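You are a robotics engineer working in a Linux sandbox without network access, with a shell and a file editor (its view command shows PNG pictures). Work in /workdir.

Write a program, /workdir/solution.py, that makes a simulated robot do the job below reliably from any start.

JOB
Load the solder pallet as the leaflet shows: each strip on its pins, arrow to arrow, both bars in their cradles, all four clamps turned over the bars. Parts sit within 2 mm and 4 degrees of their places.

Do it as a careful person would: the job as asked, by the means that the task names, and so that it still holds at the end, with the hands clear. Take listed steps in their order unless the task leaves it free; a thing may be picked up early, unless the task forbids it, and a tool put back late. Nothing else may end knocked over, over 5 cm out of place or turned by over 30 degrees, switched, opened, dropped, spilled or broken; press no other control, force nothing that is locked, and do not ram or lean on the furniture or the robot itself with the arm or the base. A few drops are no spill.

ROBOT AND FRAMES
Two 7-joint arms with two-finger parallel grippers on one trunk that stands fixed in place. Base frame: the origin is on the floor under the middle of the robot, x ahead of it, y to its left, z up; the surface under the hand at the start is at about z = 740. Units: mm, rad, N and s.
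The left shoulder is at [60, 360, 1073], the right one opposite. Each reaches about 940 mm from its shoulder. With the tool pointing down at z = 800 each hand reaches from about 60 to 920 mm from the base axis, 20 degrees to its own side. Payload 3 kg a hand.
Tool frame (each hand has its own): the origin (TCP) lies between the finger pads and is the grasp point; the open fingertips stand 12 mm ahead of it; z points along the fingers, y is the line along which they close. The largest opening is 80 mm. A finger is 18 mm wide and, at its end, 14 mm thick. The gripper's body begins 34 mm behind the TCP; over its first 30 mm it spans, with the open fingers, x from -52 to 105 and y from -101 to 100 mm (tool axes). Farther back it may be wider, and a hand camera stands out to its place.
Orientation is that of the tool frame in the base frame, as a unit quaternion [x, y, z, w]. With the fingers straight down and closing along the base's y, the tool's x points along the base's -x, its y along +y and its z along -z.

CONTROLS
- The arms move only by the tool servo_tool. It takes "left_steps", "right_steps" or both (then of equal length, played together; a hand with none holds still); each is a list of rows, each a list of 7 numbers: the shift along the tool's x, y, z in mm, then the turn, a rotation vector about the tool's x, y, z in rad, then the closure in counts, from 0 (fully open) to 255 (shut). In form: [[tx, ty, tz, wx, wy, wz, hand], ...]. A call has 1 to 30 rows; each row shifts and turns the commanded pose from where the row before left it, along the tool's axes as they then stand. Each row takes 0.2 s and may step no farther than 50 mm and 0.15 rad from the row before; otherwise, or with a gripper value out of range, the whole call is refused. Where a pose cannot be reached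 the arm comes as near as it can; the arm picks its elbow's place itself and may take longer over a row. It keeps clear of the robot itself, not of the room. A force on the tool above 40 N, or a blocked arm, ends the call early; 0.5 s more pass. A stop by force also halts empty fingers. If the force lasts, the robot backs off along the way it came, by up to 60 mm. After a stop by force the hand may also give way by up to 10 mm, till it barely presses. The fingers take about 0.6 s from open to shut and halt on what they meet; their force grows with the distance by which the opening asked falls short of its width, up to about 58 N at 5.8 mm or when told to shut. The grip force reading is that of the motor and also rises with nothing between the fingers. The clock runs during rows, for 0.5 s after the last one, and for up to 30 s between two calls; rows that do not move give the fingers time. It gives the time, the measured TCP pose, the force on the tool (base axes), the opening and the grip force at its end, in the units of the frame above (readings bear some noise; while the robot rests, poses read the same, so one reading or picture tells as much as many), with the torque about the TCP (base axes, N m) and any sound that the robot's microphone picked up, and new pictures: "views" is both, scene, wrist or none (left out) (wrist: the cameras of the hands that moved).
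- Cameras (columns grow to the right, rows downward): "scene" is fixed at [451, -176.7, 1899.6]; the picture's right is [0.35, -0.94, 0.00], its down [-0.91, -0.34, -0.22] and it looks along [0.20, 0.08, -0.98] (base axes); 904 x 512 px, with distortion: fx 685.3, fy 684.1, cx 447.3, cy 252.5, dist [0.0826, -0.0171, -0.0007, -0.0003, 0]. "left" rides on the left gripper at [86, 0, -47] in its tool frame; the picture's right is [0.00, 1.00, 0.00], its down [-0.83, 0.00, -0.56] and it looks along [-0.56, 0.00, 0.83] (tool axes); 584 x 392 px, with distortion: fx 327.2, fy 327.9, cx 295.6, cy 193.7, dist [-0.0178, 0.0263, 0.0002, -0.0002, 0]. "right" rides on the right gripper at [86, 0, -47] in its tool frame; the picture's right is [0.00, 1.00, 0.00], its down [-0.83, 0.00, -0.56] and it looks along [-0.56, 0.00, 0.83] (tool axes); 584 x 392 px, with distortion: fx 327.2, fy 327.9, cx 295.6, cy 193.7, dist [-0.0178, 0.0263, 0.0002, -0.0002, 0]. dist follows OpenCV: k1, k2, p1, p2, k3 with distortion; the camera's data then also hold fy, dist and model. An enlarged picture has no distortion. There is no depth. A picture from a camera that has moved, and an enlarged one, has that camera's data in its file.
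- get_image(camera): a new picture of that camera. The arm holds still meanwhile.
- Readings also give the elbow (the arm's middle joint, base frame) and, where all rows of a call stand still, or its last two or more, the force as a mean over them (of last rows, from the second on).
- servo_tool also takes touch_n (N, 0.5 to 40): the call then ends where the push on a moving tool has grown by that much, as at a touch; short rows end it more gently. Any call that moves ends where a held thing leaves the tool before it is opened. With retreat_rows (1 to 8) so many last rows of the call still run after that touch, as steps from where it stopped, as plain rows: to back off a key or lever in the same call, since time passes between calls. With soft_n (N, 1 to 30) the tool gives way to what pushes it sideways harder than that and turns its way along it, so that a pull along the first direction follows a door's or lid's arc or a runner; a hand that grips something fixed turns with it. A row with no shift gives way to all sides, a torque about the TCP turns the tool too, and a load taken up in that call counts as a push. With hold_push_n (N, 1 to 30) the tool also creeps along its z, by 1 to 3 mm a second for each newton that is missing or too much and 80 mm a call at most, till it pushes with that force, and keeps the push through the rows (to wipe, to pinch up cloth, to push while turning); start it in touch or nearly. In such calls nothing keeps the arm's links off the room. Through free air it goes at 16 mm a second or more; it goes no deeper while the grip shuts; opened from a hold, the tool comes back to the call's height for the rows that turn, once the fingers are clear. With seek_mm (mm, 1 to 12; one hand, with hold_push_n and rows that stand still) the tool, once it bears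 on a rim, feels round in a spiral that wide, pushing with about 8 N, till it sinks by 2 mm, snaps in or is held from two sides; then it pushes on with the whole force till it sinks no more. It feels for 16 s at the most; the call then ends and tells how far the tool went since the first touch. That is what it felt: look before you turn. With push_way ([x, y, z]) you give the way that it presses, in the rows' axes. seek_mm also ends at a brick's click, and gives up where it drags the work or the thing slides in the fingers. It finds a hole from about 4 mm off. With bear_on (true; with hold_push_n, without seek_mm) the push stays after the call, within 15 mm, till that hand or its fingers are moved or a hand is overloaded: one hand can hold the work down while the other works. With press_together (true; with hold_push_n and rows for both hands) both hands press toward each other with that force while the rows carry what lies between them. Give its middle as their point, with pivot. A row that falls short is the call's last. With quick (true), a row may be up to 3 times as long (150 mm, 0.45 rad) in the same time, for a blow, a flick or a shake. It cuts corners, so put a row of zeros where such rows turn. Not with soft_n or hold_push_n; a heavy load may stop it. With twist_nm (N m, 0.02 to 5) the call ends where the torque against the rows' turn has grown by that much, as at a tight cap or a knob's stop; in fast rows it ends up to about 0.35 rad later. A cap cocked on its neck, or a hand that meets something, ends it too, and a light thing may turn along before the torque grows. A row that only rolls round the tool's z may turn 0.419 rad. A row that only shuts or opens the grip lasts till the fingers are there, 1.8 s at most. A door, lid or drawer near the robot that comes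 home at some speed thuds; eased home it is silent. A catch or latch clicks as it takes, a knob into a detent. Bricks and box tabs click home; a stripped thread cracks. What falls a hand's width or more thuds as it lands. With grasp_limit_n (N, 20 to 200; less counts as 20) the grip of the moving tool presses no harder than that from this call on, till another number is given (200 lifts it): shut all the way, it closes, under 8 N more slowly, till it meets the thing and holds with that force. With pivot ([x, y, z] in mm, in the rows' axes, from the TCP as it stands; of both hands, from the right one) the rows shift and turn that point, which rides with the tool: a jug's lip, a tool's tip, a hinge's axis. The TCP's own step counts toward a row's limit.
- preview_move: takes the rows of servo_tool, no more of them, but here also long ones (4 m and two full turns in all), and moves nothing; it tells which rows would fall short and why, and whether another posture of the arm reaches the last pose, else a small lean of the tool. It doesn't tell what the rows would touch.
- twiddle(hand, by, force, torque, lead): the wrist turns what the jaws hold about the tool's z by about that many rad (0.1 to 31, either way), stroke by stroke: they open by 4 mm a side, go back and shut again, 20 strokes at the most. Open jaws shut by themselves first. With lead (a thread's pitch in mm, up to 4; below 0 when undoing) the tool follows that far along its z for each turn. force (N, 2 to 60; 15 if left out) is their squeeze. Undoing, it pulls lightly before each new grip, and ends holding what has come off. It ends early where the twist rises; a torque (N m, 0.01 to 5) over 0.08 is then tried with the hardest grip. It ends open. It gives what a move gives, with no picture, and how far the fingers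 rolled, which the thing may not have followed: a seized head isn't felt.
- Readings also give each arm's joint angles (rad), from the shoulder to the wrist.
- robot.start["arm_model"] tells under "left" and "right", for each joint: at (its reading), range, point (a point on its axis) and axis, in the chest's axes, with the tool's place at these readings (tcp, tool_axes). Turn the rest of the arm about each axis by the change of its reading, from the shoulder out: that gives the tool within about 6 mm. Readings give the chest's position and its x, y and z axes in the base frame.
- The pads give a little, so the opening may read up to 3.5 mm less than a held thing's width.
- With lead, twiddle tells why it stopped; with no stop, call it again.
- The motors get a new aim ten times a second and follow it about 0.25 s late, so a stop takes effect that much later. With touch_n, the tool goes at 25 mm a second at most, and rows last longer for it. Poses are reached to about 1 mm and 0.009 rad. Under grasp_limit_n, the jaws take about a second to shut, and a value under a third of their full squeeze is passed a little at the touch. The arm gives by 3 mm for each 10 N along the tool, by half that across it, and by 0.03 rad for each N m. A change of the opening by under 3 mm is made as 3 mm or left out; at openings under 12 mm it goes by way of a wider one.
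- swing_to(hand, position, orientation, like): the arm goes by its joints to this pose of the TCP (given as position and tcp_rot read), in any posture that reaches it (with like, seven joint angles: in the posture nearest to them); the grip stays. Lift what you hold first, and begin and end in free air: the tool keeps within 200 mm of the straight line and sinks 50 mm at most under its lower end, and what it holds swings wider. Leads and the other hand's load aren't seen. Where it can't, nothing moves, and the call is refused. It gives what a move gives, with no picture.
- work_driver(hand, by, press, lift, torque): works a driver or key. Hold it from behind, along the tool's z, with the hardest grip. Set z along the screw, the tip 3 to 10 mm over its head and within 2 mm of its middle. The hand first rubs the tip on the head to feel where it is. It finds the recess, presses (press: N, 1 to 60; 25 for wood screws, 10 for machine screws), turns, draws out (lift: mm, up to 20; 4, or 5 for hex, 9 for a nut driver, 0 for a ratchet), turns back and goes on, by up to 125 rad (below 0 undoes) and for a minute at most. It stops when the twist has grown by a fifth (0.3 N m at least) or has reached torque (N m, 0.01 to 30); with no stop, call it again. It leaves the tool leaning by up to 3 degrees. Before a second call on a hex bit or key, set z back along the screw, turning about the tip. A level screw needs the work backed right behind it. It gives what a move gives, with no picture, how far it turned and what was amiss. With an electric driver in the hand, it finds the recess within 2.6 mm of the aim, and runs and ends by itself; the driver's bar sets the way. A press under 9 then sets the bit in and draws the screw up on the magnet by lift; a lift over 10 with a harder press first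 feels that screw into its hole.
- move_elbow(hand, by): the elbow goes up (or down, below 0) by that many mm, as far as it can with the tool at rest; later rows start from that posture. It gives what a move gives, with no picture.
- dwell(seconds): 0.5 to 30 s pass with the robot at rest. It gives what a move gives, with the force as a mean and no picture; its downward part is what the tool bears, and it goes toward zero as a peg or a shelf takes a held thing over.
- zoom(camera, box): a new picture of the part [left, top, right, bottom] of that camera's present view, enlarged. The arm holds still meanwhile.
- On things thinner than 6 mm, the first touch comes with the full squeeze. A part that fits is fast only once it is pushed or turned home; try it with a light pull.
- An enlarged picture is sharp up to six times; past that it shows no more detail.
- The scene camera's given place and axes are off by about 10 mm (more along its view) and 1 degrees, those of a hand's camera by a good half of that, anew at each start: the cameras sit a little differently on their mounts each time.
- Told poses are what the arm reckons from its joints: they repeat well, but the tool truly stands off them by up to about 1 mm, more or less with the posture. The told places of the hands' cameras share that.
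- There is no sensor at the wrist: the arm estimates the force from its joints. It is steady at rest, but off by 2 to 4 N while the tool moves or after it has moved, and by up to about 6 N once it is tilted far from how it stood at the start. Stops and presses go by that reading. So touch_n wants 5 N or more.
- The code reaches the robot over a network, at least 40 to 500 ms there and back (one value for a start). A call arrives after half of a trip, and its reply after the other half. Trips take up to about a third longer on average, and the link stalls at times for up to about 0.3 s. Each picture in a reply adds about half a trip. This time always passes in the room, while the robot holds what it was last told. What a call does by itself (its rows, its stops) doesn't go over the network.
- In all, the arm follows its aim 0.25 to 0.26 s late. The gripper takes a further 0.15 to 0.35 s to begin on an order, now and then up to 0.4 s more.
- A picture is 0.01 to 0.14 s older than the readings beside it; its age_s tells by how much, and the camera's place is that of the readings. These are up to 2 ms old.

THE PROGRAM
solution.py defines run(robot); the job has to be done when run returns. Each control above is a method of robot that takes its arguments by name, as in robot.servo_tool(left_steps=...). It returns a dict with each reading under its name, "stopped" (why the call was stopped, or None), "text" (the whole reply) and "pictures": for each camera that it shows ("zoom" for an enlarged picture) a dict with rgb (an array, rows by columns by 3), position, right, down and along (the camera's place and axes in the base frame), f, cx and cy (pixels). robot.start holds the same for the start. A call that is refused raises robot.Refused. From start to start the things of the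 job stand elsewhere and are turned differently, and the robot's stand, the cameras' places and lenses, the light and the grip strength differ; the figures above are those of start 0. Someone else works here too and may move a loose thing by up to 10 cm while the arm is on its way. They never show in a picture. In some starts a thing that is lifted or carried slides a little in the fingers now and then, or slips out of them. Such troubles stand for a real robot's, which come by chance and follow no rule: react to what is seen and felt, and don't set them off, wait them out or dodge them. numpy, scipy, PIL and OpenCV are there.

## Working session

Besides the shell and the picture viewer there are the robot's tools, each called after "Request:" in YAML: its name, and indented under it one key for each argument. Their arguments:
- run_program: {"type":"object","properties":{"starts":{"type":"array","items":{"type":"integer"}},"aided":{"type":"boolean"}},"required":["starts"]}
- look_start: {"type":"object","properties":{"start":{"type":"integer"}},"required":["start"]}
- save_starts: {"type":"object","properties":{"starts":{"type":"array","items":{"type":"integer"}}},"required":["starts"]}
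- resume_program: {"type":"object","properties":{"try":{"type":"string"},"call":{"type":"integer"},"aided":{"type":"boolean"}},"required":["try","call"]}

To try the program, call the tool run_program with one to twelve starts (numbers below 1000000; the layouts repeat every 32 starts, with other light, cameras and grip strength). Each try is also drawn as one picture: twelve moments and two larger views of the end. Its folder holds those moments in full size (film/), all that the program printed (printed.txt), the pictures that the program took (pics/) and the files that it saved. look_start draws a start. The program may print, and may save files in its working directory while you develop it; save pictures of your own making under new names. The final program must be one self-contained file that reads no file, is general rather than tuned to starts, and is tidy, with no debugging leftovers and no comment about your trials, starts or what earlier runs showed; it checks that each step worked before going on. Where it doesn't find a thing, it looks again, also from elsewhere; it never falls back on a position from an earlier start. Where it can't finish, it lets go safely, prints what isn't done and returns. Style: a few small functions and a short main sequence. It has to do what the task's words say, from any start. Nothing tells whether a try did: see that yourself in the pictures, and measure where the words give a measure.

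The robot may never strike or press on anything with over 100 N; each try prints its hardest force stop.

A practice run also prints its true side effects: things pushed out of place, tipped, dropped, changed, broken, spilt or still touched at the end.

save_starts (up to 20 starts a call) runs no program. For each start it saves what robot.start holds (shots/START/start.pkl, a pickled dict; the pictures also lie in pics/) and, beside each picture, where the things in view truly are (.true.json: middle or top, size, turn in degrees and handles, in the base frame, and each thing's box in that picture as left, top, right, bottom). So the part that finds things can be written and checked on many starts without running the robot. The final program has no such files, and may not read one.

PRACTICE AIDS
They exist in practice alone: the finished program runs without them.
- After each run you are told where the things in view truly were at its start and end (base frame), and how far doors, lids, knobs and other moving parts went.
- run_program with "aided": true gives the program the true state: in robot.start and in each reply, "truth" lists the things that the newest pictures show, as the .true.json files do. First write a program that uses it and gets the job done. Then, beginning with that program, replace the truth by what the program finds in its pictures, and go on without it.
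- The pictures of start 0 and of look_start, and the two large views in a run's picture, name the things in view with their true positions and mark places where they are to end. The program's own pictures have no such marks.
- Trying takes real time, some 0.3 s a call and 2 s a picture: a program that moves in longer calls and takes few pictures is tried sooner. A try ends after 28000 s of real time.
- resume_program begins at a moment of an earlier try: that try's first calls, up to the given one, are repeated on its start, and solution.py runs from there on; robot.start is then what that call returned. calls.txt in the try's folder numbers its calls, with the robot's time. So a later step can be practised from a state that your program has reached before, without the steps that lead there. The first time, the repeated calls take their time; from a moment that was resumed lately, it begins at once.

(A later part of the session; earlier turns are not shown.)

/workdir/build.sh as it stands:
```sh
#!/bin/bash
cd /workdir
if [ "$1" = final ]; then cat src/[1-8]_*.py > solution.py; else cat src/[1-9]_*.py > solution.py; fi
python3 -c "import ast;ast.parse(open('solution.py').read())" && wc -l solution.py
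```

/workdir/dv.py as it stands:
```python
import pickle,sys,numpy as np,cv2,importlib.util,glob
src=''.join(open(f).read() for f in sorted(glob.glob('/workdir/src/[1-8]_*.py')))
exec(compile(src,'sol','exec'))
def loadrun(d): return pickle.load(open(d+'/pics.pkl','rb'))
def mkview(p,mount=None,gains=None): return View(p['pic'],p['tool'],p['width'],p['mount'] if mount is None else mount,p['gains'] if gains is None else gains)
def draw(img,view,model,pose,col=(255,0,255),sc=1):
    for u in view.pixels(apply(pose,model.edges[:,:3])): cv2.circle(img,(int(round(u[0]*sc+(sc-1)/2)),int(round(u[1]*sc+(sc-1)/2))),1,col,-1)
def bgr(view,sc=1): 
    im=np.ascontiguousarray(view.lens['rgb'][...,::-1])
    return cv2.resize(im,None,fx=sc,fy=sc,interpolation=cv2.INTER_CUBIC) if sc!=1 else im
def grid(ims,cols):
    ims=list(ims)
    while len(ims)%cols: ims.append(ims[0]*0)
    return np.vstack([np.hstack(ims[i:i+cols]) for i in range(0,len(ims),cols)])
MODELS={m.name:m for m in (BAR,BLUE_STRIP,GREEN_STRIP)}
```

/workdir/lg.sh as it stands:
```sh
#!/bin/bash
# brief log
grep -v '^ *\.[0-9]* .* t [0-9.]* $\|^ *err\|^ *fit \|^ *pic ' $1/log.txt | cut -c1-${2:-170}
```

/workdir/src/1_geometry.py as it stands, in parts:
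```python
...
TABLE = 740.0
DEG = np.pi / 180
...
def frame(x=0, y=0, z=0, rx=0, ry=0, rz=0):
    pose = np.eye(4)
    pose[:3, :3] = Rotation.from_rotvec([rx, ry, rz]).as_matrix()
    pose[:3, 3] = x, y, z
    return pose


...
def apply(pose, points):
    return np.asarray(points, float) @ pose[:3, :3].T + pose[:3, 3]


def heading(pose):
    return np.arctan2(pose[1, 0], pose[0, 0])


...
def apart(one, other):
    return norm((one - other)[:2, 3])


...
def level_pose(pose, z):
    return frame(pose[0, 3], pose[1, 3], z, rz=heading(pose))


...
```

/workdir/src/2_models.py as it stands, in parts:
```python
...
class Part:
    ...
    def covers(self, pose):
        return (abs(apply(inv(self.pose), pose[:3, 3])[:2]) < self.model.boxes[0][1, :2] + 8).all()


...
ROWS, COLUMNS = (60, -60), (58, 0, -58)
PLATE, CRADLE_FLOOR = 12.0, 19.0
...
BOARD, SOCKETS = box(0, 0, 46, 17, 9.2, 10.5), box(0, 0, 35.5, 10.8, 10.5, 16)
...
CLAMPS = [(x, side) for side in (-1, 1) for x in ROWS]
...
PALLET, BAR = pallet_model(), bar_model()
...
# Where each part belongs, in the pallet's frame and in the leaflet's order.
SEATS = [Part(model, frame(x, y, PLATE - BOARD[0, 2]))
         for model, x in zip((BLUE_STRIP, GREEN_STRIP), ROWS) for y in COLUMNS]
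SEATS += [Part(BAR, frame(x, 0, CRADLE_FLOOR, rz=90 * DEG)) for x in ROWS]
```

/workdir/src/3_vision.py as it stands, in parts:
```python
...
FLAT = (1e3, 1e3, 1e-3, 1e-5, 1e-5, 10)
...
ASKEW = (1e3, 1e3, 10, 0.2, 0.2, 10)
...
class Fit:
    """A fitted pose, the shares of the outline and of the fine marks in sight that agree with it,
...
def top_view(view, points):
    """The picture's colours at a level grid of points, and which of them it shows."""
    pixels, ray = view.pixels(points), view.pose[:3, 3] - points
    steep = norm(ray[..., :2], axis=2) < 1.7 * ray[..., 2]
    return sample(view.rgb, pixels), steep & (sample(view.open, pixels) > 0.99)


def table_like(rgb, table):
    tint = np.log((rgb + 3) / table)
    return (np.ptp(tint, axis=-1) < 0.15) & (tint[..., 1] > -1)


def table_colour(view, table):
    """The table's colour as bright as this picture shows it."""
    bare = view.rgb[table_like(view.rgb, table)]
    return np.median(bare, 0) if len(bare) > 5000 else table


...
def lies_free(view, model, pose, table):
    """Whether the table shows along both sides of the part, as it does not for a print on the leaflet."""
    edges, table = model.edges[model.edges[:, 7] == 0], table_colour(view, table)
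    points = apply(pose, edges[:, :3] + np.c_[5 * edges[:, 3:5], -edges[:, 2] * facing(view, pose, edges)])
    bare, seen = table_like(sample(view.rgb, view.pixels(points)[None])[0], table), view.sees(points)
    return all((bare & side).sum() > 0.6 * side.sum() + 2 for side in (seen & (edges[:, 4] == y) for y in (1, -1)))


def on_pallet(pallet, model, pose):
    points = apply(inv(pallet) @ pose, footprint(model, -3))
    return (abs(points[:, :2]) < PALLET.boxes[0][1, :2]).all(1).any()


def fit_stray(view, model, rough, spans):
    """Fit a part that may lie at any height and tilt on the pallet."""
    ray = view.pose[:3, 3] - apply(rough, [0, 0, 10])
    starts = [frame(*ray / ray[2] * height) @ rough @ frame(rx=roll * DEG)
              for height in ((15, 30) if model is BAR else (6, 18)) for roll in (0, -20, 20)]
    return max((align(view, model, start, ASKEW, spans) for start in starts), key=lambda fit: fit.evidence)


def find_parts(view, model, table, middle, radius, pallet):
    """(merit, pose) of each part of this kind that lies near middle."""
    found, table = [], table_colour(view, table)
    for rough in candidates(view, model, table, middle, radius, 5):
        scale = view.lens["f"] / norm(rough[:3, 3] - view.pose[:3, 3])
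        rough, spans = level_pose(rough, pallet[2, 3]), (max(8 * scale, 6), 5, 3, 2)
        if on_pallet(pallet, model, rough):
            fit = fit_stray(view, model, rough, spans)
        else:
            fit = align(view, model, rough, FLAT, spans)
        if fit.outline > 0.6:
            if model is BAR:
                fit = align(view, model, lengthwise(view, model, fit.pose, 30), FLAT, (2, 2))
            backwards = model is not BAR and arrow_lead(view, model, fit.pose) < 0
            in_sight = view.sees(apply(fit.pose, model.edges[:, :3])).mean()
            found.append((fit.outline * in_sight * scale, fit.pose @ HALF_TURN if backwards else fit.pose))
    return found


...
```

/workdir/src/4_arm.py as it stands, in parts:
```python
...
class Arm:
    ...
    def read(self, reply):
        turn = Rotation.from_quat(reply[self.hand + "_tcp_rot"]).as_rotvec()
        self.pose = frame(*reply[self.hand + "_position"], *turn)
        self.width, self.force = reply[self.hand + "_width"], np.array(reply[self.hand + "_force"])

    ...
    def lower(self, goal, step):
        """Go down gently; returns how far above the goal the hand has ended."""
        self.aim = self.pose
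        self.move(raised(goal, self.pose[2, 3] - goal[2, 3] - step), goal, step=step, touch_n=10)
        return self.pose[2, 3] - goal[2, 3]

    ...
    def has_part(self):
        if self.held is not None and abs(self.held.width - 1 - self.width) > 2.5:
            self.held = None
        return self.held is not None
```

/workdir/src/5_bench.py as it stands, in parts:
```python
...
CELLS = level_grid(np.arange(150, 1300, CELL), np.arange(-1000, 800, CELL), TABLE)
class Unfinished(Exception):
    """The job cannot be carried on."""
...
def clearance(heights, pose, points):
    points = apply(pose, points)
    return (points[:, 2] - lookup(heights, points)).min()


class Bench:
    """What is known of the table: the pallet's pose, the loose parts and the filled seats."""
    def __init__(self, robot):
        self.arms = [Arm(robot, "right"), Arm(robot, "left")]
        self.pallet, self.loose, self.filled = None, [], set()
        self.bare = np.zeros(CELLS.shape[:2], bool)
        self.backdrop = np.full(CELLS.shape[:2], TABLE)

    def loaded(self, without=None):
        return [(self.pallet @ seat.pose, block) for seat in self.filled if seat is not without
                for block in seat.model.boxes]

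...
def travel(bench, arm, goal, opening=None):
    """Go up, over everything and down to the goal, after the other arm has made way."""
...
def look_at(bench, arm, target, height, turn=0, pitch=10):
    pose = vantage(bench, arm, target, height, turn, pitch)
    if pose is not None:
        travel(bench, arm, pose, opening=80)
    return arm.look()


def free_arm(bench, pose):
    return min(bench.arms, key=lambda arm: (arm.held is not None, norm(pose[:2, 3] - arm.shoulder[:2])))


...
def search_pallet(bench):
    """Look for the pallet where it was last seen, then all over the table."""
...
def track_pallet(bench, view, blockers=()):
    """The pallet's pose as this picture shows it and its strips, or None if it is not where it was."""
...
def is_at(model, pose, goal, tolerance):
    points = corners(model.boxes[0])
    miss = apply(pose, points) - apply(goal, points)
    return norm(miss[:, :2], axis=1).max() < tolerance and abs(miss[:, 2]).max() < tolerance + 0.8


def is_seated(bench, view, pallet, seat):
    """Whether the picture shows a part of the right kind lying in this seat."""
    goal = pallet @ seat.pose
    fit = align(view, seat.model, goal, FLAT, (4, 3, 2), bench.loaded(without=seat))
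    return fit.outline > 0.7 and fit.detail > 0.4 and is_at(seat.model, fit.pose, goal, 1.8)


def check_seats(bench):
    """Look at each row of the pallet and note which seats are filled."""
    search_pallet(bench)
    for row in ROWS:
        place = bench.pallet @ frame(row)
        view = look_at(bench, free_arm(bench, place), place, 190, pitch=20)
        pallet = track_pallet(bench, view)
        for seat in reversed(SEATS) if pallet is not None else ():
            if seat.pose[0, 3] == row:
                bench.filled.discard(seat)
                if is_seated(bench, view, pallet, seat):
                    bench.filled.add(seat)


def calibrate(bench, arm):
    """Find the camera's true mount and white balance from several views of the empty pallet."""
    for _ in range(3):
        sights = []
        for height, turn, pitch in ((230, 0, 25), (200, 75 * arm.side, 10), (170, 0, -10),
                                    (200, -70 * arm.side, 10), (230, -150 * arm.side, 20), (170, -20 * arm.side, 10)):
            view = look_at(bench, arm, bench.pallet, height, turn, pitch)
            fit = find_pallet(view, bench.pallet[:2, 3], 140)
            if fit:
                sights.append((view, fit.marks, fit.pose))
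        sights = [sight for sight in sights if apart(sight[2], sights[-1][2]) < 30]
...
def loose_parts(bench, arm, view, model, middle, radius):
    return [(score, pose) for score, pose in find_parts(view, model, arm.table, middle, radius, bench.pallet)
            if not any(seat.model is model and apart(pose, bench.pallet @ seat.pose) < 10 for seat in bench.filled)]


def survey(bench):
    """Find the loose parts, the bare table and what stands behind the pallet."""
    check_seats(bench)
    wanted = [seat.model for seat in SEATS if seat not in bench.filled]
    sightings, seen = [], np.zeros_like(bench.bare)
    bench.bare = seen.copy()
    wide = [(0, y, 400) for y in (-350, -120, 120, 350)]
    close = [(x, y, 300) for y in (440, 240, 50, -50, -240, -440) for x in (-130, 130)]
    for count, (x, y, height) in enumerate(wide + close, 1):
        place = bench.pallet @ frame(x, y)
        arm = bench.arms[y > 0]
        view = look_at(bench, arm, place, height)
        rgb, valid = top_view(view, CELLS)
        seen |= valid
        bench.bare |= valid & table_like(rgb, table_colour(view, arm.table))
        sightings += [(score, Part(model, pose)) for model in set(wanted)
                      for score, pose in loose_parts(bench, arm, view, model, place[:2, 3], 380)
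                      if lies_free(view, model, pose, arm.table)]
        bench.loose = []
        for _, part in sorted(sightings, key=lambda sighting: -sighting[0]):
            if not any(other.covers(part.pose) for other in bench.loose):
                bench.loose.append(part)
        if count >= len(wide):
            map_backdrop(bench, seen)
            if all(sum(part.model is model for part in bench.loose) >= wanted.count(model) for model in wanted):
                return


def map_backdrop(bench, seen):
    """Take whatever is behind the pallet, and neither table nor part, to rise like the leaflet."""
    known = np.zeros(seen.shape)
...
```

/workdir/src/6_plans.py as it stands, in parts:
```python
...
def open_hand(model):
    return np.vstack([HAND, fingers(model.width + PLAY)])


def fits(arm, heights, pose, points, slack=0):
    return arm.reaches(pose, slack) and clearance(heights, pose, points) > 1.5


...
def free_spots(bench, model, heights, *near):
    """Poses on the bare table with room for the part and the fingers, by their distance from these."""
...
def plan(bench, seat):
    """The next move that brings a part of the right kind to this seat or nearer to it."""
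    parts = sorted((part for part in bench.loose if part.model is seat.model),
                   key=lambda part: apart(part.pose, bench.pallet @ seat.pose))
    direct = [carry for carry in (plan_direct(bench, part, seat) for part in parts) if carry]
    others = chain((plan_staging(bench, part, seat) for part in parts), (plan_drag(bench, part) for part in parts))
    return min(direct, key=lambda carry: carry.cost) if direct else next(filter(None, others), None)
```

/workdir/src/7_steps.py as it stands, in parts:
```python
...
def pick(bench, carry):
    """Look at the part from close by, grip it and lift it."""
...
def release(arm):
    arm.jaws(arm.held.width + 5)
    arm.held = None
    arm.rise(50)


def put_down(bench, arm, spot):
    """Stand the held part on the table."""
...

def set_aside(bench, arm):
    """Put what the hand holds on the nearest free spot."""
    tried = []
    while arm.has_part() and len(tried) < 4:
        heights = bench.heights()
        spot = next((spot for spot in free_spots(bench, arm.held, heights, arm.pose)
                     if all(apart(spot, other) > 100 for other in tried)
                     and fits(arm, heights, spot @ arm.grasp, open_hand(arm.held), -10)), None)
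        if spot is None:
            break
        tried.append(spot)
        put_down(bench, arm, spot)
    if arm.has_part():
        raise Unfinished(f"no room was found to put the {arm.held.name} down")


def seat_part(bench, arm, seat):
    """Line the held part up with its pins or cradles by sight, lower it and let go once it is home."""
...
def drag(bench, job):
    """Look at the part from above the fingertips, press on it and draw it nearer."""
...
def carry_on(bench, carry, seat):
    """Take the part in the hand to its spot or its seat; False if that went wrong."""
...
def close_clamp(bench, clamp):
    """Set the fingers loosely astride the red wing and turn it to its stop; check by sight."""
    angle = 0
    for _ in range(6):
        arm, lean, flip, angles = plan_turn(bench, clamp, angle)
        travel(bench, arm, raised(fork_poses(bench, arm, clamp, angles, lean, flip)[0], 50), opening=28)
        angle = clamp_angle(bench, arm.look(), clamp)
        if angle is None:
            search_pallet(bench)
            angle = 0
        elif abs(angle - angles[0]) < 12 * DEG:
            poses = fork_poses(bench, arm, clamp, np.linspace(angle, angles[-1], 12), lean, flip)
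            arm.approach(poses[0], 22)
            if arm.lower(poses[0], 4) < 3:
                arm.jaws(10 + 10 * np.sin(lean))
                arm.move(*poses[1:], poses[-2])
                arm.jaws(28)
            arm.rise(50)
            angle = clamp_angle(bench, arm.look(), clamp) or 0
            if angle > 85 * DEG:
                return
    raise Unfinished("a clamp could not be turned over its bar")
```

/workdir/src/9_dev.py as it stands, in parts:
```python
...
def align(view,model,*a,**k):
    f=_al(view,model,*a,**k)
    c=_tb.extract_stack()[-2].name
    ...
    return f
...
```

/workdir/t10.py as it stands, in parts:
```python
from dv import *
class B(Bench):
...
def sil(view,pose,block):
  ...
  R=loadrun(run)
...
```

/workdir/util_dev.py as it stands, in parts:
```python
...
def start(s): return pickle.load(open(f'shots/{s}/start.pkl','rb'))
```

```bash
cd /workdir && cat > ed.py <<'EOF'
def sub(p,*pairs):
    p='/workdir/src/'+p; s=open(p).read()
    for a,b in pairs:
        assert s.count(a)==1,(p,a,s.count(a))
        s=s.replace(a,b)
    open(p,'w').write(s)
def func(p,name,new):
    """replace a top-level def/class by new text"""
    import re
    p='/workdir/src/'+p; s=open(p).read()
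    m=re.search(r'^(def|class) %s\b.*?(?=^\S|\Z)'%name,s,re.S|re.M); assert m,name
    s=s[:m.start()]+(new.strip('\n')+'\n\n\n' if new else '')+s[m.end():]
    open(p,'w').write(s.rstrip('\n')+'\n')
EOF
python3 - <<'EOF'
from ed import *
sub('5_bench.py',("abs(miss[:, 2]).max() < tolerance + 0.8","abs(miss[:, 2]).max() < tolerance + 1.2"),
("fit = align(view, seat.model, goal, FLAT, (4, 3, 2), bench.loaded(without=seat))\n    return fit.outline > 0.7 and",
 "fit = align(view, seat.model, goal, FLAT if seat.model is BAR else ASKEW, (4, 3, 2), bench.loaded(without=seat))\n    return fit.outline > 0.6 and"),
("self.pallet, self.loose, self.filled = None, [], set()","self.pallet, self.loose, self.filled, self.shut = None, [], set(), set()"))
func('5_bench.py','check_seats','''
def check_seats(bench):
    """Look at each row of the pallet, twice if a part seems to be gone, and note the filled seats."""
    search_pallet(bench)
    looks = []
    for row in ROWS:
        seats, seated = [seat for seat in SEATS[::-1] if seat.pose[0, 3] == row], set()
        for turn in (0, 60):
            place = bench.pallet @ frame(row)
            arm = free_arm(bench, place)
            view = look_at(bench, arm, place, 190, turn * arm.side, pitch=20)
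            looks.append((arm, view, place))
            pallet = track_pallet(bench, view)
            for seat in seats if pallet is not None else ():
                if is_seated(bench, view, pallet, seat):
                    seated.add(seat)
                    bench.filled.add(seat)
            gone = bench.filled.intersection(seats) - seated
            if pallet is not None and not gone:
                break
        if pallet is not None:
            bench.filled -= gone
    return looks
''')
func('5_bench.py','survey','''
def survey(bench):
    """Find the loose parts, the bare table and what stands behind the pallet."""
    looks = check_seats(bench)
    wanted = [seat.model for seat in SEATS if seat not in bench.filled]
    sightings = [(score, Part(model, pose)) for (arm, view, place), model in product(looks, set(wanted))
                 for score, pose in loose_parts(bench, arm, view, model, place[:2, 3], 160)
                 if on_pallet(bench.pallet, model, pose)]
    seen, bench.bare = np.zeros((2, *bench.bare.shape), bool)
    wide = [(0, y, 400) for y in (-350, -120, 120, 350)]
    close = [(x, y, 300) for y in (440, 240, 50, -50, -240, -440) for x in (-130, 130)]
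    for count, (x, y, height) in enumerate(wide + close, 1):
        place = bench.pallet @ frame(x, y)
        arm = bench.arms[y > 0]
        view = look_at(bench, arm, place, height)
        rgb, valid = top_view(view, CELLS)
        seen |= valid
        bench.bare |= valid & table_like(rgb, table_colour(view, arm.table))
        sightings += [(score, Part(model, pose)) for model in set(wanted)
                      for score, pose in loose_parts(bench, arm, view, model, place[:2, 3], 380)
                      if on_pallet(bench.pallet, model, pose) or lies_free(view, model, pose, arm.table)]
        bench.loose = []
        for _, part in sorted(sightings, key=lambda sighting: -sighting[0]):
            if not any(other.covers(part.pose) for other in bench.loose):
                bench.loose.append(part)
        if count >= len(wide):
            map_backdrop(bench, seen)
            if all(sum(part.model is model for part in bench.loose) >= wanted.count(model) for model in wanted):
                return
''')
sub('6_plans.py',('''                   key=lambda part: apart(part.pose, bench.pallet @ seat.pose))
''','''                   key=lambda part: apart(part.pose, bench.pallet @ seat.pose))
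    parts = [part for part in parts if on_pallet(bench.pallet, part.model, part.pose)] or parts
'''),("clearance(heights, pose, points) > 1.5","clearance(heights, pose, points) > 1"))
func('7_steps.py','load','''
def load_parts(bench):
    """Fill the seats in the leaflet's order, going back to any that turns out to be empty."""
    mishaps = dict.fromkeys(SEATS, 0)
    while len(bench.filled) < len(SEATS):
        seat = next(seat for seat in SEATS if seat not in bench.filled)
        if mishaps[seat] > 6:
            raise Unfinished(f"a {seat.model.name} could not be put in its place")
        job = plan(bench, seat)
        mishaps[seat] += 0.5
        if job is None:
            mishaps[seat] += 1.5
            survey(bench)
        elif isinstance(job, Drag):
            drag(bench, job)
        elif pick(bench, job) and not carry_on(bench, job, seat):
            mishaps[seat] += 0.5
            set_aside(bench, job.arm)
            survey(bench)
''')
sub('7_steps.py',('''            if angle > 85 * DEG:
                return
''','''        if angle > 84 * DEG:
            return bench.shut.add(clamp)
'''))
open('src/8_main.py','w').write('''

# ---------------------------------------------------------------- the job

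def clear_hands(bench):
    for arm in sorted(bench.arms, key=lambda arm: not arm.has_part()):
        set_aside(bench, arm)
        travel(bench, arm, arm.rest, opening=80)


def report(bench):
    undone = [f"a {seat.model.name} is not in its place" for seat in SEATS if seat not in bench.filled]
    undone += ["a clamp is not turned over its bar" for clamp in CLAMPS if clamp not in bench.shut]
    print("Not done: " + "; ".join(undone) if undone else "The pallet is loaded and clamped.")


def run(robot):
    bench = Bench(robot)
    try:
        search_pallet(bench)
        for arm in bench.arms[::-1]:
            calibrate(bench, arm)
        survey(bench)
        load_parts(bench)
        for clamp in CLAMPS:
            close_clamp(bench, clamp)
        check_seats(bench)
    except (Unfinished, robot.Refused) as problem:
        print("Stopped:", problem)
    clear_hands(bench)
    report(bench)
''')
func('7_steps.py','set_aside','''
def set_aside(bench, arm):
    """Put what the hand holds on the nearest free spot, or else on whatever is under it."""
    tried = []
    while arm.has_part() and len(tried) < 4:
        heights = bench.heights()
        spot = next((spot for spot in free_spots(bench, arm.held, heights, arm.pose)
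                     if all(apart(spot, other) > 100 for other in tried)
                     and fits(arm, heights, spot @ arm.grasp, open_hand(arm.held), -10)), None)
        if spot is None:
            break
        tried.append(spot)
        put_down(bench, arm, spot)
    if arm.has_part():
        arm.lower(level_pose(arm.pose @ inv(arm.grasp), TABLE) @ arm.grasp, 4)
        release(arm)
''')
sub('9_dev.py',("'load',","'load_parts',"))
EOF
sed -n '/^def close_clamp/,$p' src/7_steps.py; ./build.sh
```

```text
def close_clamp(bench, clamp):
    """Set the fingers loosely astride the red wing and turn it to its stop; check by sight."""
    angle = 0
    for _ in range(6):
        arm, lean, flip, angles = plan_turn(bench, clamp, angle)
        travel(bench, arm, raised(fork_poses(bench, arm, clamp, angles, lean, flip)[0], 50), opening=28)
        angle = clamp_angle(bench, arm.look(), clamp)
        if angle is None:
            search_pallet(bench)
            angle = 0
        elif abs(angle - angles[0]) < 12 * DEG:
            poses = fork_poses(bench, arm, clamp, np.linspace(angle, angles[-1], 12), lean, flip)
            arm.approach(poses[0], 22)
            if arm.lower(poses[0], 4) < 3:
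                arm.jaws(10 + 10 * np.sin(lean))
                arm.move(*poses[1:], poses[-2])
                arm.jaws(28)
            arm.rise(50)
            angle = clamp_angle(bench, arm.look(), clamp) or 0
        if angle > 84 * DEG:
            return bench.shut.add(clamp)
    raise Unfinished("a clamp could not be turned over its bar")
1284 solution.py
```

```bash
cd /workdir && python3 - <<'EOF'
from ed import *
func('7_steps.py','load_parts','''
def load(bench, seats):
    """Fill the seats in their order, going back to any that turns out to be empty."""
    effort = dict.fromkeys(seats, 0)
    while not bench.filled.issuperset(seats):
        seat = next(seat for seat in seats if seat not in bench.filled)
        job = plan(bench, seat)
        effort[seat] += 1 if job else 4
        if effort[seat] > 14:
            raise Unfinished(f"a {seat.model.name} could not be put in its place")
        if job is None:
            survey(bench)
        elif isinstance(job, Drag):
            drag(bench, job)
        elif pick(bench, job) and not carry_on(bench, job, seat):
            set_aside(bench, job.arm)
            survey(bench)
        if bench.filled.issuperset(seats):
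            check_seats(bench)
''')
sub('8_main.py',("        load_parts(bench)\n","        load(bench, STRIP_SEATS)\n        load(bench, SEATS)\n"))
sub('2_models.py',('''SEATS = [Part(model, frame(x, y, PLATE - BOARD[0, 2]))
         for model, x in zip((BLUE_STRIP, GREEN_STRIP), ROWS) for y in COLUMNS]
SEATS += [''','''STRIP_SEATS = [Part(model, frame(x, y, PLATE - BOARD[0, 2]))
               for model, x in zip((BLUE_STRIP, GREEN_STRIP), ROWS) for y in COLUMNS]
SEATS = STRIP_SEATS + ['''))
sub('9_dev.py',("'load_parts',","'load',"))
EOF
./build.sh
```

```text
1285 solution.py
```

Request:
run_program:
  starts: [70,84]

```text
start 70: the program ran to its end; ended at 551 s after 280 calls; force stops 0; side effects: none; picture: runs/015_start70/film.png
truly, at the start (base frame, mm): green socket strip middle [792.0, 70.0, 748.0], turned -61.0 degrees; green socket strip middle [742.0, -392.0, 748.0], turned 67.0 degrees; green socket strip middle [904.0, 105.0, 748.0], turned 7.0 degrees; blue socket strip middle [761.0, -589.0, 748.0], turned -21.0 degrees; blue socket strip middle [828.0, 223.0, 748.0], turned -111.0 degrees; blue socket strip middle [608.0, -391.0, 748.0], turned -34.0 degrees; hold-down bar middle [646.0, 195.0, 749.0], turned 35.0 degrees; hold-down bar middle [818.0, -483.0, 749.0], turned 174.0 degrees; front right turn clamp middle [708.0, -289.0, 774.0], turned to 0.0 degrees (shut 0.0, open 90.0); front left turn clamp middle [708.0, -51.0, 774.0], turned to 0.0 degrees (shut 0.0, open 90.0); black solder pallet middle [765.0, -170.0, 752.0], turned -90.0 degrees; back right turn clamp middle [828.0, -289.0, 774.0], turned to 0.0 degrees (shut 0.0, open 90.0); back left turn clamp middle [828.0, -51.0, 774.0], turned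 to 0.0 degrees (shut 0.0, open 90.0)
truly, at the end (base frame, mm): green socket strip middle [705.0, -170.0, 751.0], turned -90.0 degrees; green socket strip middle [705.0, -112.0, 751.0], turned -90.0 degrees; green socket strip middle [705.0, -228.0, 751.0], turned -90.0 degrees; blue socket strip middle [825.0, -170.0, 751.0], turned -90.0 degrees; blue socket strip middle [825.0, -228.0, 751.0], turned -90.0 degrees; blue socket strip middle [825.0, -112.0, 751.0], turned -90.0 degrees; hold-down bar middle [646.0, 195.0, 749.0], turned 35.0 degrees; hold-down bar middle [818.0, -483.0, 749.0], turned 174.0 degrees; front right turn clamp middle [708.0, -289.0, 774.0], turned to 0.0 degrees (shut 0.0, open 90.0)
truly, parts that move: front right turn clamp turns from 0 (shut) to 90 (open) degrees: 0 at the start, 0 to 0 on the way, 0 at the end; front left turn clamp turns from 0 (shut) to 90 (open) degrees: 0 at the start, 0 to 0 on the way, 0 at the end; back right turn clamp turns from 0 (shut) to 90 (open) degrees: 0 at the start, 0 to 0 on the way, 0 at the end; back left turn clamp turns from 0 (shut) to 90 (open) degrees: 0 at the start, 0 to 0 on the way, 0 at the end
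Stopped: a bar could not be put in its place
Not done: a bar is not in its place; a bar is not in its place; a clamp is not turned over its bar; a clamp is not turned over its bar; a clamp is not turned over its bar; a clamp is not turned over its bar

start 84: the program ran to its end; ended at 492 s after 252 calls; force stops 0; side effects: none; picture: runs/015_start84/film.png
truly, at the start (base frame, mm): green socket strip middle [752.0, 296.0, 748.0], turned -19.0 degrees; green socket strip middle [804.0, -422.0, 748.0], turned -165.0 degrees; green socket strip middle [583.0, 100.0, 748.0], turned -109.0 degrees; blue socket strip middle [738.0, -391.0, 748.0], turned 179.0 degrees; blue socket strip middle [740.0, 67.0, 748.0], turned -99.0 degrees; blue socket strip middle [500.0, -212.0, 748.0], turned 3.0 degrees; hold-down bar middle [831.0, 17.0, 749.0], turned -84.0 degrees; hold-down bar middle [614.0, -501.0, 749.0], turned -39.0 degrees; front right turn clamp middle [608.0, -239.0, 774.0], turned to 0.0 degrees (shut 0.0, open 90.0); black solder pallet middle [665.0, -120.0, 752.0], turned -90.0 degrees; back right turn clamp middle [728.0, -239.0, 774.0], turned to 0.0 degrees (shut 0.0, open 90.0); front left turn clamp middle [608.0, -1.0, 774.0], turned to 0.0 degrees (shut 0.0, open 90.0); back left turn clamp middle [728.0, -1.0, 774.0], turned to 0.0 degrees (shut 0.0, open 90.0); leaflet middle [970.0, -90.0, 873.0], turned -91.0 degrees
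truly, at the end (base frame, mm): green socket strip middle [602.0, -179.0, 751.0], turned -90.0 degrees; green socket strip middle [602.0, -121.0, 751.0], turned -90.0 degrees; green socket strip middle [602.0, -62.0, 751.0], turned -90.0 degrees; blue socket strip middle [722.0, -178.0, 751.0], turned -90.0 degrees; blue socket strip middle [722.0, -62.0, 751.0], turned -90.0 degrees; blue socket strip middle [722.0, -120.0, 751.0], turned -90.0 degrees; hold-down bar middle [602.0, -120.0, 769.0], turned -90.0 degrees; hold-down bar middle [722.0, -120.0, 769.0], turned -90.0 degrees; front right turn clamp middle [602.0, -237.0, 774.0], turned to 90.0 degrees (shut 0.0, open 90.0)
truly, parts that move: front right turn clamp turns from 0 (shut) to 90 (open) degrees: 0 at the start, 0 to 90 on the way, 90 at the end; back right turn clamp turns from 0 (shut) to 90 (open) degrees: 0 at the start, 0 to 90 on the way, 90 at the end; front left turn clamp turns from 0 (shut) to 90 (open) degrees: 0 at the start, 0 to 90 on the way, 90 at the end; back left turn clamp turns from 0 (shut) to 90 (open) degrees: 0 at the start, 0 to 90 on the way, 90 at the end
The pallet is loaded and clamped.
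```

```bash
cd /workdir && ./lg.sh runs/015_start70 | grep -v "is_seated\|track_pallet\|search_pallet\|find_held\|check_seats" | tail -50; tail -1 runs/015_start70/log.txt
```

```text
  <seat_part True 0.3s
  <plan Drag(left green strip[901.8 107.8 740.5 h97.2 t0.0] [900.6 122.5 771.4 h163.3 t34.0] [-76.6 23.0 0.0 h0.0 t0.0]) 0.1s
  >drag  Drag(left green strip[901.8 107.8 740.5 h97.2 t0.0] [900.6 122.5 771.4 h163.3 t34.0] [-76.6 23.0 0.0 h0.0 t0.0])
    <spot_again True 0.1s
    <spot_again True 0.1s
  <drag None 0.3s
  <plan Carry(left green strip[833.2 125.3 740.5 h98.5 t0.0] [24.0 -0.0 23.3 h180.0 t5.0] c4.0 [690.0 60.0 740.5 h60.0 t0.0]) 0.0s
  >pick  Carry(left green strip[833.2 125.3 740.5 h98.5 t0.0] [24.0 -0.0 23.3 h180.0 t5.0] c4.0 [690.0 60.0 740.5 h60.0 t0.0])
    <spot_again True 0.1s
  <pick True 0.1s
  >put_down  left [690.0 60.0 740.5 h60.0 t0.0]
    slide green strip [0.37, 0.77, -1.13, 0.03, -1.15, 0.28]
  <put_down True 0.1s
  <plan Carry(right green strip[690.0 60.0 740.5 h60.0 t0.0] [0.0 0.0 22.6 h0.0 t0.0] c0.0 None) 0.0s
  >pick  Carry(right green strip[690.0 60.0 740.5 h60.0 t0.0] [0.0 0.0 22.6 h0.0 t0.0] c0.0 None)
    <spot_again False 0.1s
    >survey 
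    <survey None 9.0s
  <pick False 9.1s
  <plan None 0.1s
  >survey 
  <survey None 9.1s
  <plan None 0.1s
  >survey 
  <survey None 9.3s
  <plan Carry(right green strip[740.0 29.7 740.5 h58.6 t0.0] [0.0 0.0 22.6 h0.0 t0.0] c0.0 None) 0.0s
  >pick  Carry(right green strip[740.0 29.7 740.5 h58.6 t0.0] [0.0 0.0 22.6 h0.0 t0.0] c0.0 None)
    <spot_again True 0.1s
  <pick True 0.2s
  >seat_part  right green strip[-60.0 -58.0 2.8 h0.0 t0.0]
    slide green strip [-0.33, -0.31, 0.59, 0.0, -0.09, -0.0]
    slide green strip [-0.35, -0.55, -0.09, -0.0, -0.2, -0.0]
  <seat_part True 0.2s
<load None 32.4s
>load  (blue strip[60.0 58.0 2.8 h0.0 t0.0] blue strip[60.0 0.0 2.8 h0.0 t0.0] blue strip[60.0 -58.0 2.8 h0.0 t0.0] green strip[-60.0 58.0 2.8 h0.0 t0.0] green strip[-60.
  <plan None 0.1s
  >survey 
  <survey None 4.7s
  <plan None 0.1s
  >survey 
  <survey None 5.1s
  <plan None 0.1s
  >survey 
  <survey None 4.9s
  <plan None 0.1s
>set_aside  right
<set_aside None 0.0s
>set_aside  left
<set_aside None 0.0s
END bar[645.7 195.7 740.5 h35.0 t0.0] bar[817.3 -483.6 740.5 h174.6 t0.0] bar[791.2 -112.6 727.4 h-176.1 t21.0]
END bar[645.7 195.7 740.5 h35.0 t0.0] bar[817.3 -483.6 740.5 h174.6 t0.0] bar[791.2 -112.6 727.4 h-176.1 t21.0]
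```

View /workdir/runs/015_start84/film.png

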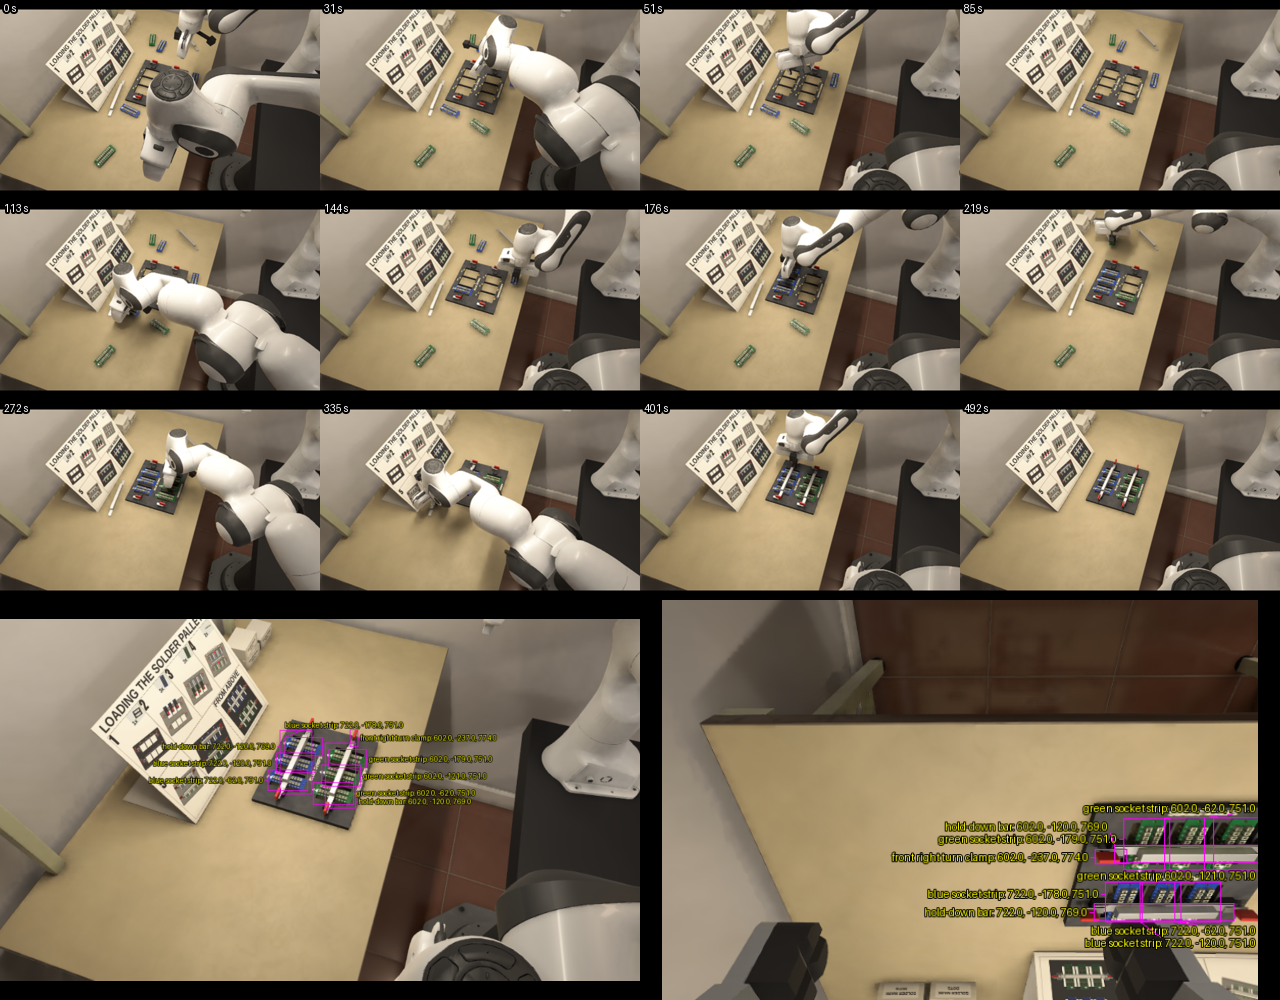

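```bash
cd /workdir && cat > t15.py <<'EOF'
# replay sightings of survey pictures: t15.py RUN first last
from dv import *
from t10 import B
def f(v): return '[%.1f %.1f %.1f h%.0f t%.0f]'%(*v[:3,3],heading(v)/DEG,np.arccos(min(v[2,2],1))/DEG)
R=loadrun(sys.argv[1]); a,b=map(int,sys.argv[2:4])
for i in range(a,min(b+1,len(R['pics']))):
    p=R['pics'][i]
    if 'survey' not in p['tag'] or 'search' in p['tag']: continue
    v=mkview(p); bn=B(p); c=v.pose; t=c[:3,3]+c[:3,2]*(c[2,3]-TABLE)/-c[2,2]
    class A: table=p['table']
    out=[]
    for m in {s.model for s in SEATS if s not in bn.filled}:
        for sc,q in loose_parts(bn,A,v,m,t[:2],380):
            ft=align(v,m,q,ASKEW if on_pallet(bn.pallet,m,q) else FLAT,(2,))
            out.append('%s%s %.2f o%.2f d%.2f %s%s'%(m.name[:3],f(q),sc,ft.outline,ft.detail,'P'*int(on_pallet(bn.pallet,m,q)),'F'*int(lies_free(v,m,q,p['table']))))
    print(i,*out)
EOF
grep -n "survey\|pic " runs/015_start70/log.txt | awk '/>survey/{printf "\nS "} /pic/{printf "%s ", $NF}'; echo; python3 t15.py runs/015_start70 0 200 | cut -c1-260 | tail -75
```

```text
0 1 2 3 4 5 6 7 8 9 10 11 12 
S 13 14 15 16 17 18 19 20 21 22 23 24 25 26 27 28 29 30 31 32 33 34 35 36 37 38 39 40 41 42 43 44 45 46 
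S 47 48 49 50 51 52 53 
S 54 55 56 57 58 59 60 
S 61 62 63 64 65 66 67 68 69 70 71 72 73 74 
S 75 76 77 78 79 80 81 
S 82 83 84 85 86 87 88 
S 89 90 91 92 93 94 95 
14
15
16 blu[605.9 -391.9 740.5 h56 t0] 0.76 o0.74 d0.78 F blu[759.7 -589.1 740.5 h69 t0] 0.71 o0.74 d0.66 F bar[817.5 -483.4 740.5 h175 t0] 0.68 o0.98 d0.80 F gre[737.4 -391.6 740.5 h158 t0] 0.52 o0.71 d0.65 F
17 blu[606.4 -391.4 740.5 h56 t0] 0.78 o1.00 d0.94 F blu[759.7 -589.2 740.5 h69 t0] 0.61 o1.00 d0.88 F bar[817.3 -483.6 740.5 h175 t0] 0.63 o0.97 d0.80 F gre[790.8 69.2 740.5 h30 t0] 0.55 o0.99 d0.72 F gre[737.3 -391.8 740.5 h-23 t0] 0.53 o0.74 d0.64 F gre[900
18 blu[826.9 223.2 740.5 h-21 t0] 0.68 o0.74 d0.82 F bar[644.8 194.4 740.5 h35 t0] 0.36 o1.00 d1.00 F gre[793.6 71.2 740.5 h30 t0] 0.59 o0.74 d0.79 F gre[742.5 -393.7 740.5 h157 t0] 0.53 o0.85 d0.68 F
19 blu[829.8 221.5 740.5 h-21 t0] 0.56 o0.79 d0.88 F bar[645.6 195.4 740.5 h35 t0] 0.78 o0.94 d0.82 F gre[901.8 107.8 740.5 h97 t0] 0.46 o0.73 d0.45 F
48
49 gre[739.9 32.2 740.5 h59 t0] 0.59 o1.00 d1.00 F
50 bar[817.1 -483.7 740.5 h175 t0] 0.68 o0.98 d0.83 F
51 bar[817.5 -483.3 740.5 h174 t0] 0.63 o0.98 d0.85 F gre[740.2 32.0 740.5 h59 t0] 0.59 o0.99 d0.80 F
52 bar[645.0 194.5 740.5 h35 t0] 0.36 o1.00 d1.00 F bar[744.4 -95.5 773.4 h178 t20] 0.49 o0.66 d0.98 P gre[707.1 -179.3 743.4 h9 t54] 0.67 o0.93 d0.89 P gre[740.0 30.1 740.5 h59 t0] 0.59 o0.74 d0.62 F
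53 bar[645.8 195.5 740.5 h35 t0] 0.79 o0.95 d0.86 F
55
56 gre[739.7 32.1 740.5 h59 t0] 0.62 o1.00 d0.95 F
57 bar[817.4 -483.5 740.5 h175 t0] 0.67 o0.97 d0.85 F gre[694.0 -191.5 766.8 h-170 t17] 0.32 o0.66 d0.55 P
58 bar[817.5 -483.4 740.5 h174 t0] 0.62 o0.96 d0.77 F gre[740.0 32.0 740.5 h59 t0] 0.58 o0.99 d0.81 F
59 bar[744.6 -94.5 772.0 h178 t15] 0.48 o0.67 d1.00 P bar[644.9 194.8 740.5 h35 t0] 0.35 o1.00 d1.00 F gre[707.6 -179.9 742.1 h9 t55] 0.67 o0.94 d0.81 P gre[741.5 33.0 740.5 h59 t0] 0.80 o0.88 d0.65 F
60 bar[645.0 195.1 740.5 h35 t0] 0.77 o0.93 d0.77 F
62
63 gre[739.9 32.2 740.5 h59 t0] 0.62 o1.00 d0.98 F
64 bar[817.3 -483.6 740.5 h175 t0] 0.68 o0.98 d0.83 F gre[698.9 -183.6 759.2 h3 t6] 0.40 o0.84 d0.71 P
65 bar[817.6 -483.5 740.5 h175 t0] 0.64 o0.99 d0.82 F gre[740.3 31.7 740.5 h59 t0] 0.58 o0.99 d0.78 F
66 bar[645.3 194.7 740.5 h35 t0] 0.36 o1.00 d1.00 F bar[765.0 -105.5 748.6 h-1 t21] 0.56 o0.76 d0.95 P gre[740.0 29.7 740.5 h59 t0] 0.59 o0.71 d0.55 F
67 bar[644.9 195.3 740.5 h35 t0] 0.77 o0.93 d0.77 F gre[741.9 35.7 740.5 h59 t0] 0.52 o0.71 d0.49 F
76
77
78 bar[817.5 -483.7 740.5 h175 t0] 0.67 o0.97 d0.86 F
79 bar[817.6 -483.0 740.5 h174 t0] 0.63 o0.97 d0.80 F bar[1088.2 -244.1 740.5 h9 t0] 0.26 o0.72 d0.25 
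80 bar[765.1 -106.4 744.0 h179 t19] 0.51 o0.71 d0.95 P bar[645.1 194.9 740.5 h35 t0] 0.36 o1.00 d1.00 F
81 bar[645.9 195.7 740.5 h35 t0] 0.78 o0.94 d0.84 F
83
84
85 bar[817.4 -483.6 740.5 h175 t0] 0.68 o0.99 d0.86 F
86 bar[817.3 -483.4 740.5 h175 t0] 0.63 o0.98 d0.80 F
87 bar[645.1 194.5 740.5 h35 t0] 0.37 o1.00 d1.00 F bar[741.1 -86.3 795.3 h177 t33] 0.47 o0.64 d0.73 P
88 bar[645.9 195.9 740.5 h35 t0] 0.78 o0.94 d0.89 F
90
91
92 bar[817.2 -483.6 740.5 h175 t0] 0.67 o0.97 d0.74 F
93 bar[817.5 -483.5 740.5 h174 t0] 0.64 o0.99 d0.80 F
94 bar[765.0 -106.1 744.5 h178 t19] 0.50 o0.69 d0.98 P bar[645.1 194.7 740.5 h35 t0] 0.36 o1.00 d1.00 F
95 bar[645.9 195.8 740.5 h35 t0] 0.78 o0.94 d0.91 F
```

```bash
cd /workdir && python3 - <<'EOF'
from ed import *
sub('3_vision.py',('''        if on_pallet(pallet, model, rough):
            fit = fit_stray(view, model, rough, spans)
        else:
            fit = align(view, model, rough, FLAT, spans)
''','''        if not on_pallet(pallet, model, rough):
            fit = align(view, model, rough, FLAT, spans)
        elif scale > 1.2:
            fit = fit_stray(view, model, rough, spans)
        else:
            continue
'''))
func('3_vision.py','fit_stray','''
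def fit_stray(view, model, rough, spans):
    """Fit a part that may lie at any height and tilt on the pallet."""
    ray = view.pose[:3, 3] - apply(rough, [0, 0, 10])
    starts = [frame(*ray / ray[2] * height) @ rough @ frame(rx=roll * DEG)
              for height in ((15, 30) if model is BAR else (6, 18)) for roll in (0, -20, 20)]
    fits = [align(view, model, start, ASKEW, spans) for start in starts]
    fits = [fit for fit in fits if fit.outline > 0.7 and fit.pose[2, 2] > 0.7 and -3 < fit.pose[2, 3] - TABLE < 50]
    return max(fits, key=lambda fit: fit.evidence, default=Fit(rough))
''')
func('5_bench.py','survey','''
def survey(bench):
    """Find the loose parts, the bare table and what stands behind the pallet."""
    looks = check_seats(bench)
    wanted = [seat.model for seat in SEATS if seat not in bench.filled]
    strays = [(merit, Part(model, pose)) for (arm, view, place), model in product(looks, set(wanted))
              for merit, pose in loose_parts(bench, arm, view, model, place[:2, 3], 160)
              if on_pallet(bench.pallet, model, pose)]
    sightings, (seen, bench.bare) = [], np.zeros((2, *bench.bare.shape), bool)
    wide = [(0, y, 400) for y in (-350, -120, 120, 350)]
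    close = [(x, y, 300) for y in (440, 240, 50, -50, -240, -440) for x in (-130, 130)]
    for count, (x, y, height) in enumerate(wide + close, 1):
        place = bench.pallet @ frame(x, y)
        arm = bench.arms[y > 0]
        view = look_at(bench, arm, place, height)
        rgb, valid = top_view(view, CELLS)
        seen |= valid
        bench.bare |= valid & table_like(rgb, table_colour(view, arm.table))
        sightings += [(merit, Part(model, pose)) for model in set(wanted)
                      for merit, pose in loose_parts(bench, arm, view, model, place[:2, 3], 380)
                      if lies_free(view, model, pose, arm.table)]
        bench.loose = best_parts(wanted, sightings, strays)
        if count >= len(wide):
            map_backdrop(bench, seen)
            if len(bench.loose) == len(wanted):
                return


def best_parts(wanted, *groups):
    """The best sighting of each wanted part; an earlier group of sightings is trusted more."""
    parts, wanted = [], list(wanted)
    for _, part in chain(*(sorted(group, key=lambda sighting: -sighting[0]) for group in groups)):
        if part.model in wanted and not any(other.covers(part.pose) for other in parts):
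            wanted.remove(part.model)
            parts.append(part)
    return parts
''')
EOF
./build.sh
```

```text
1296 solution.py
```

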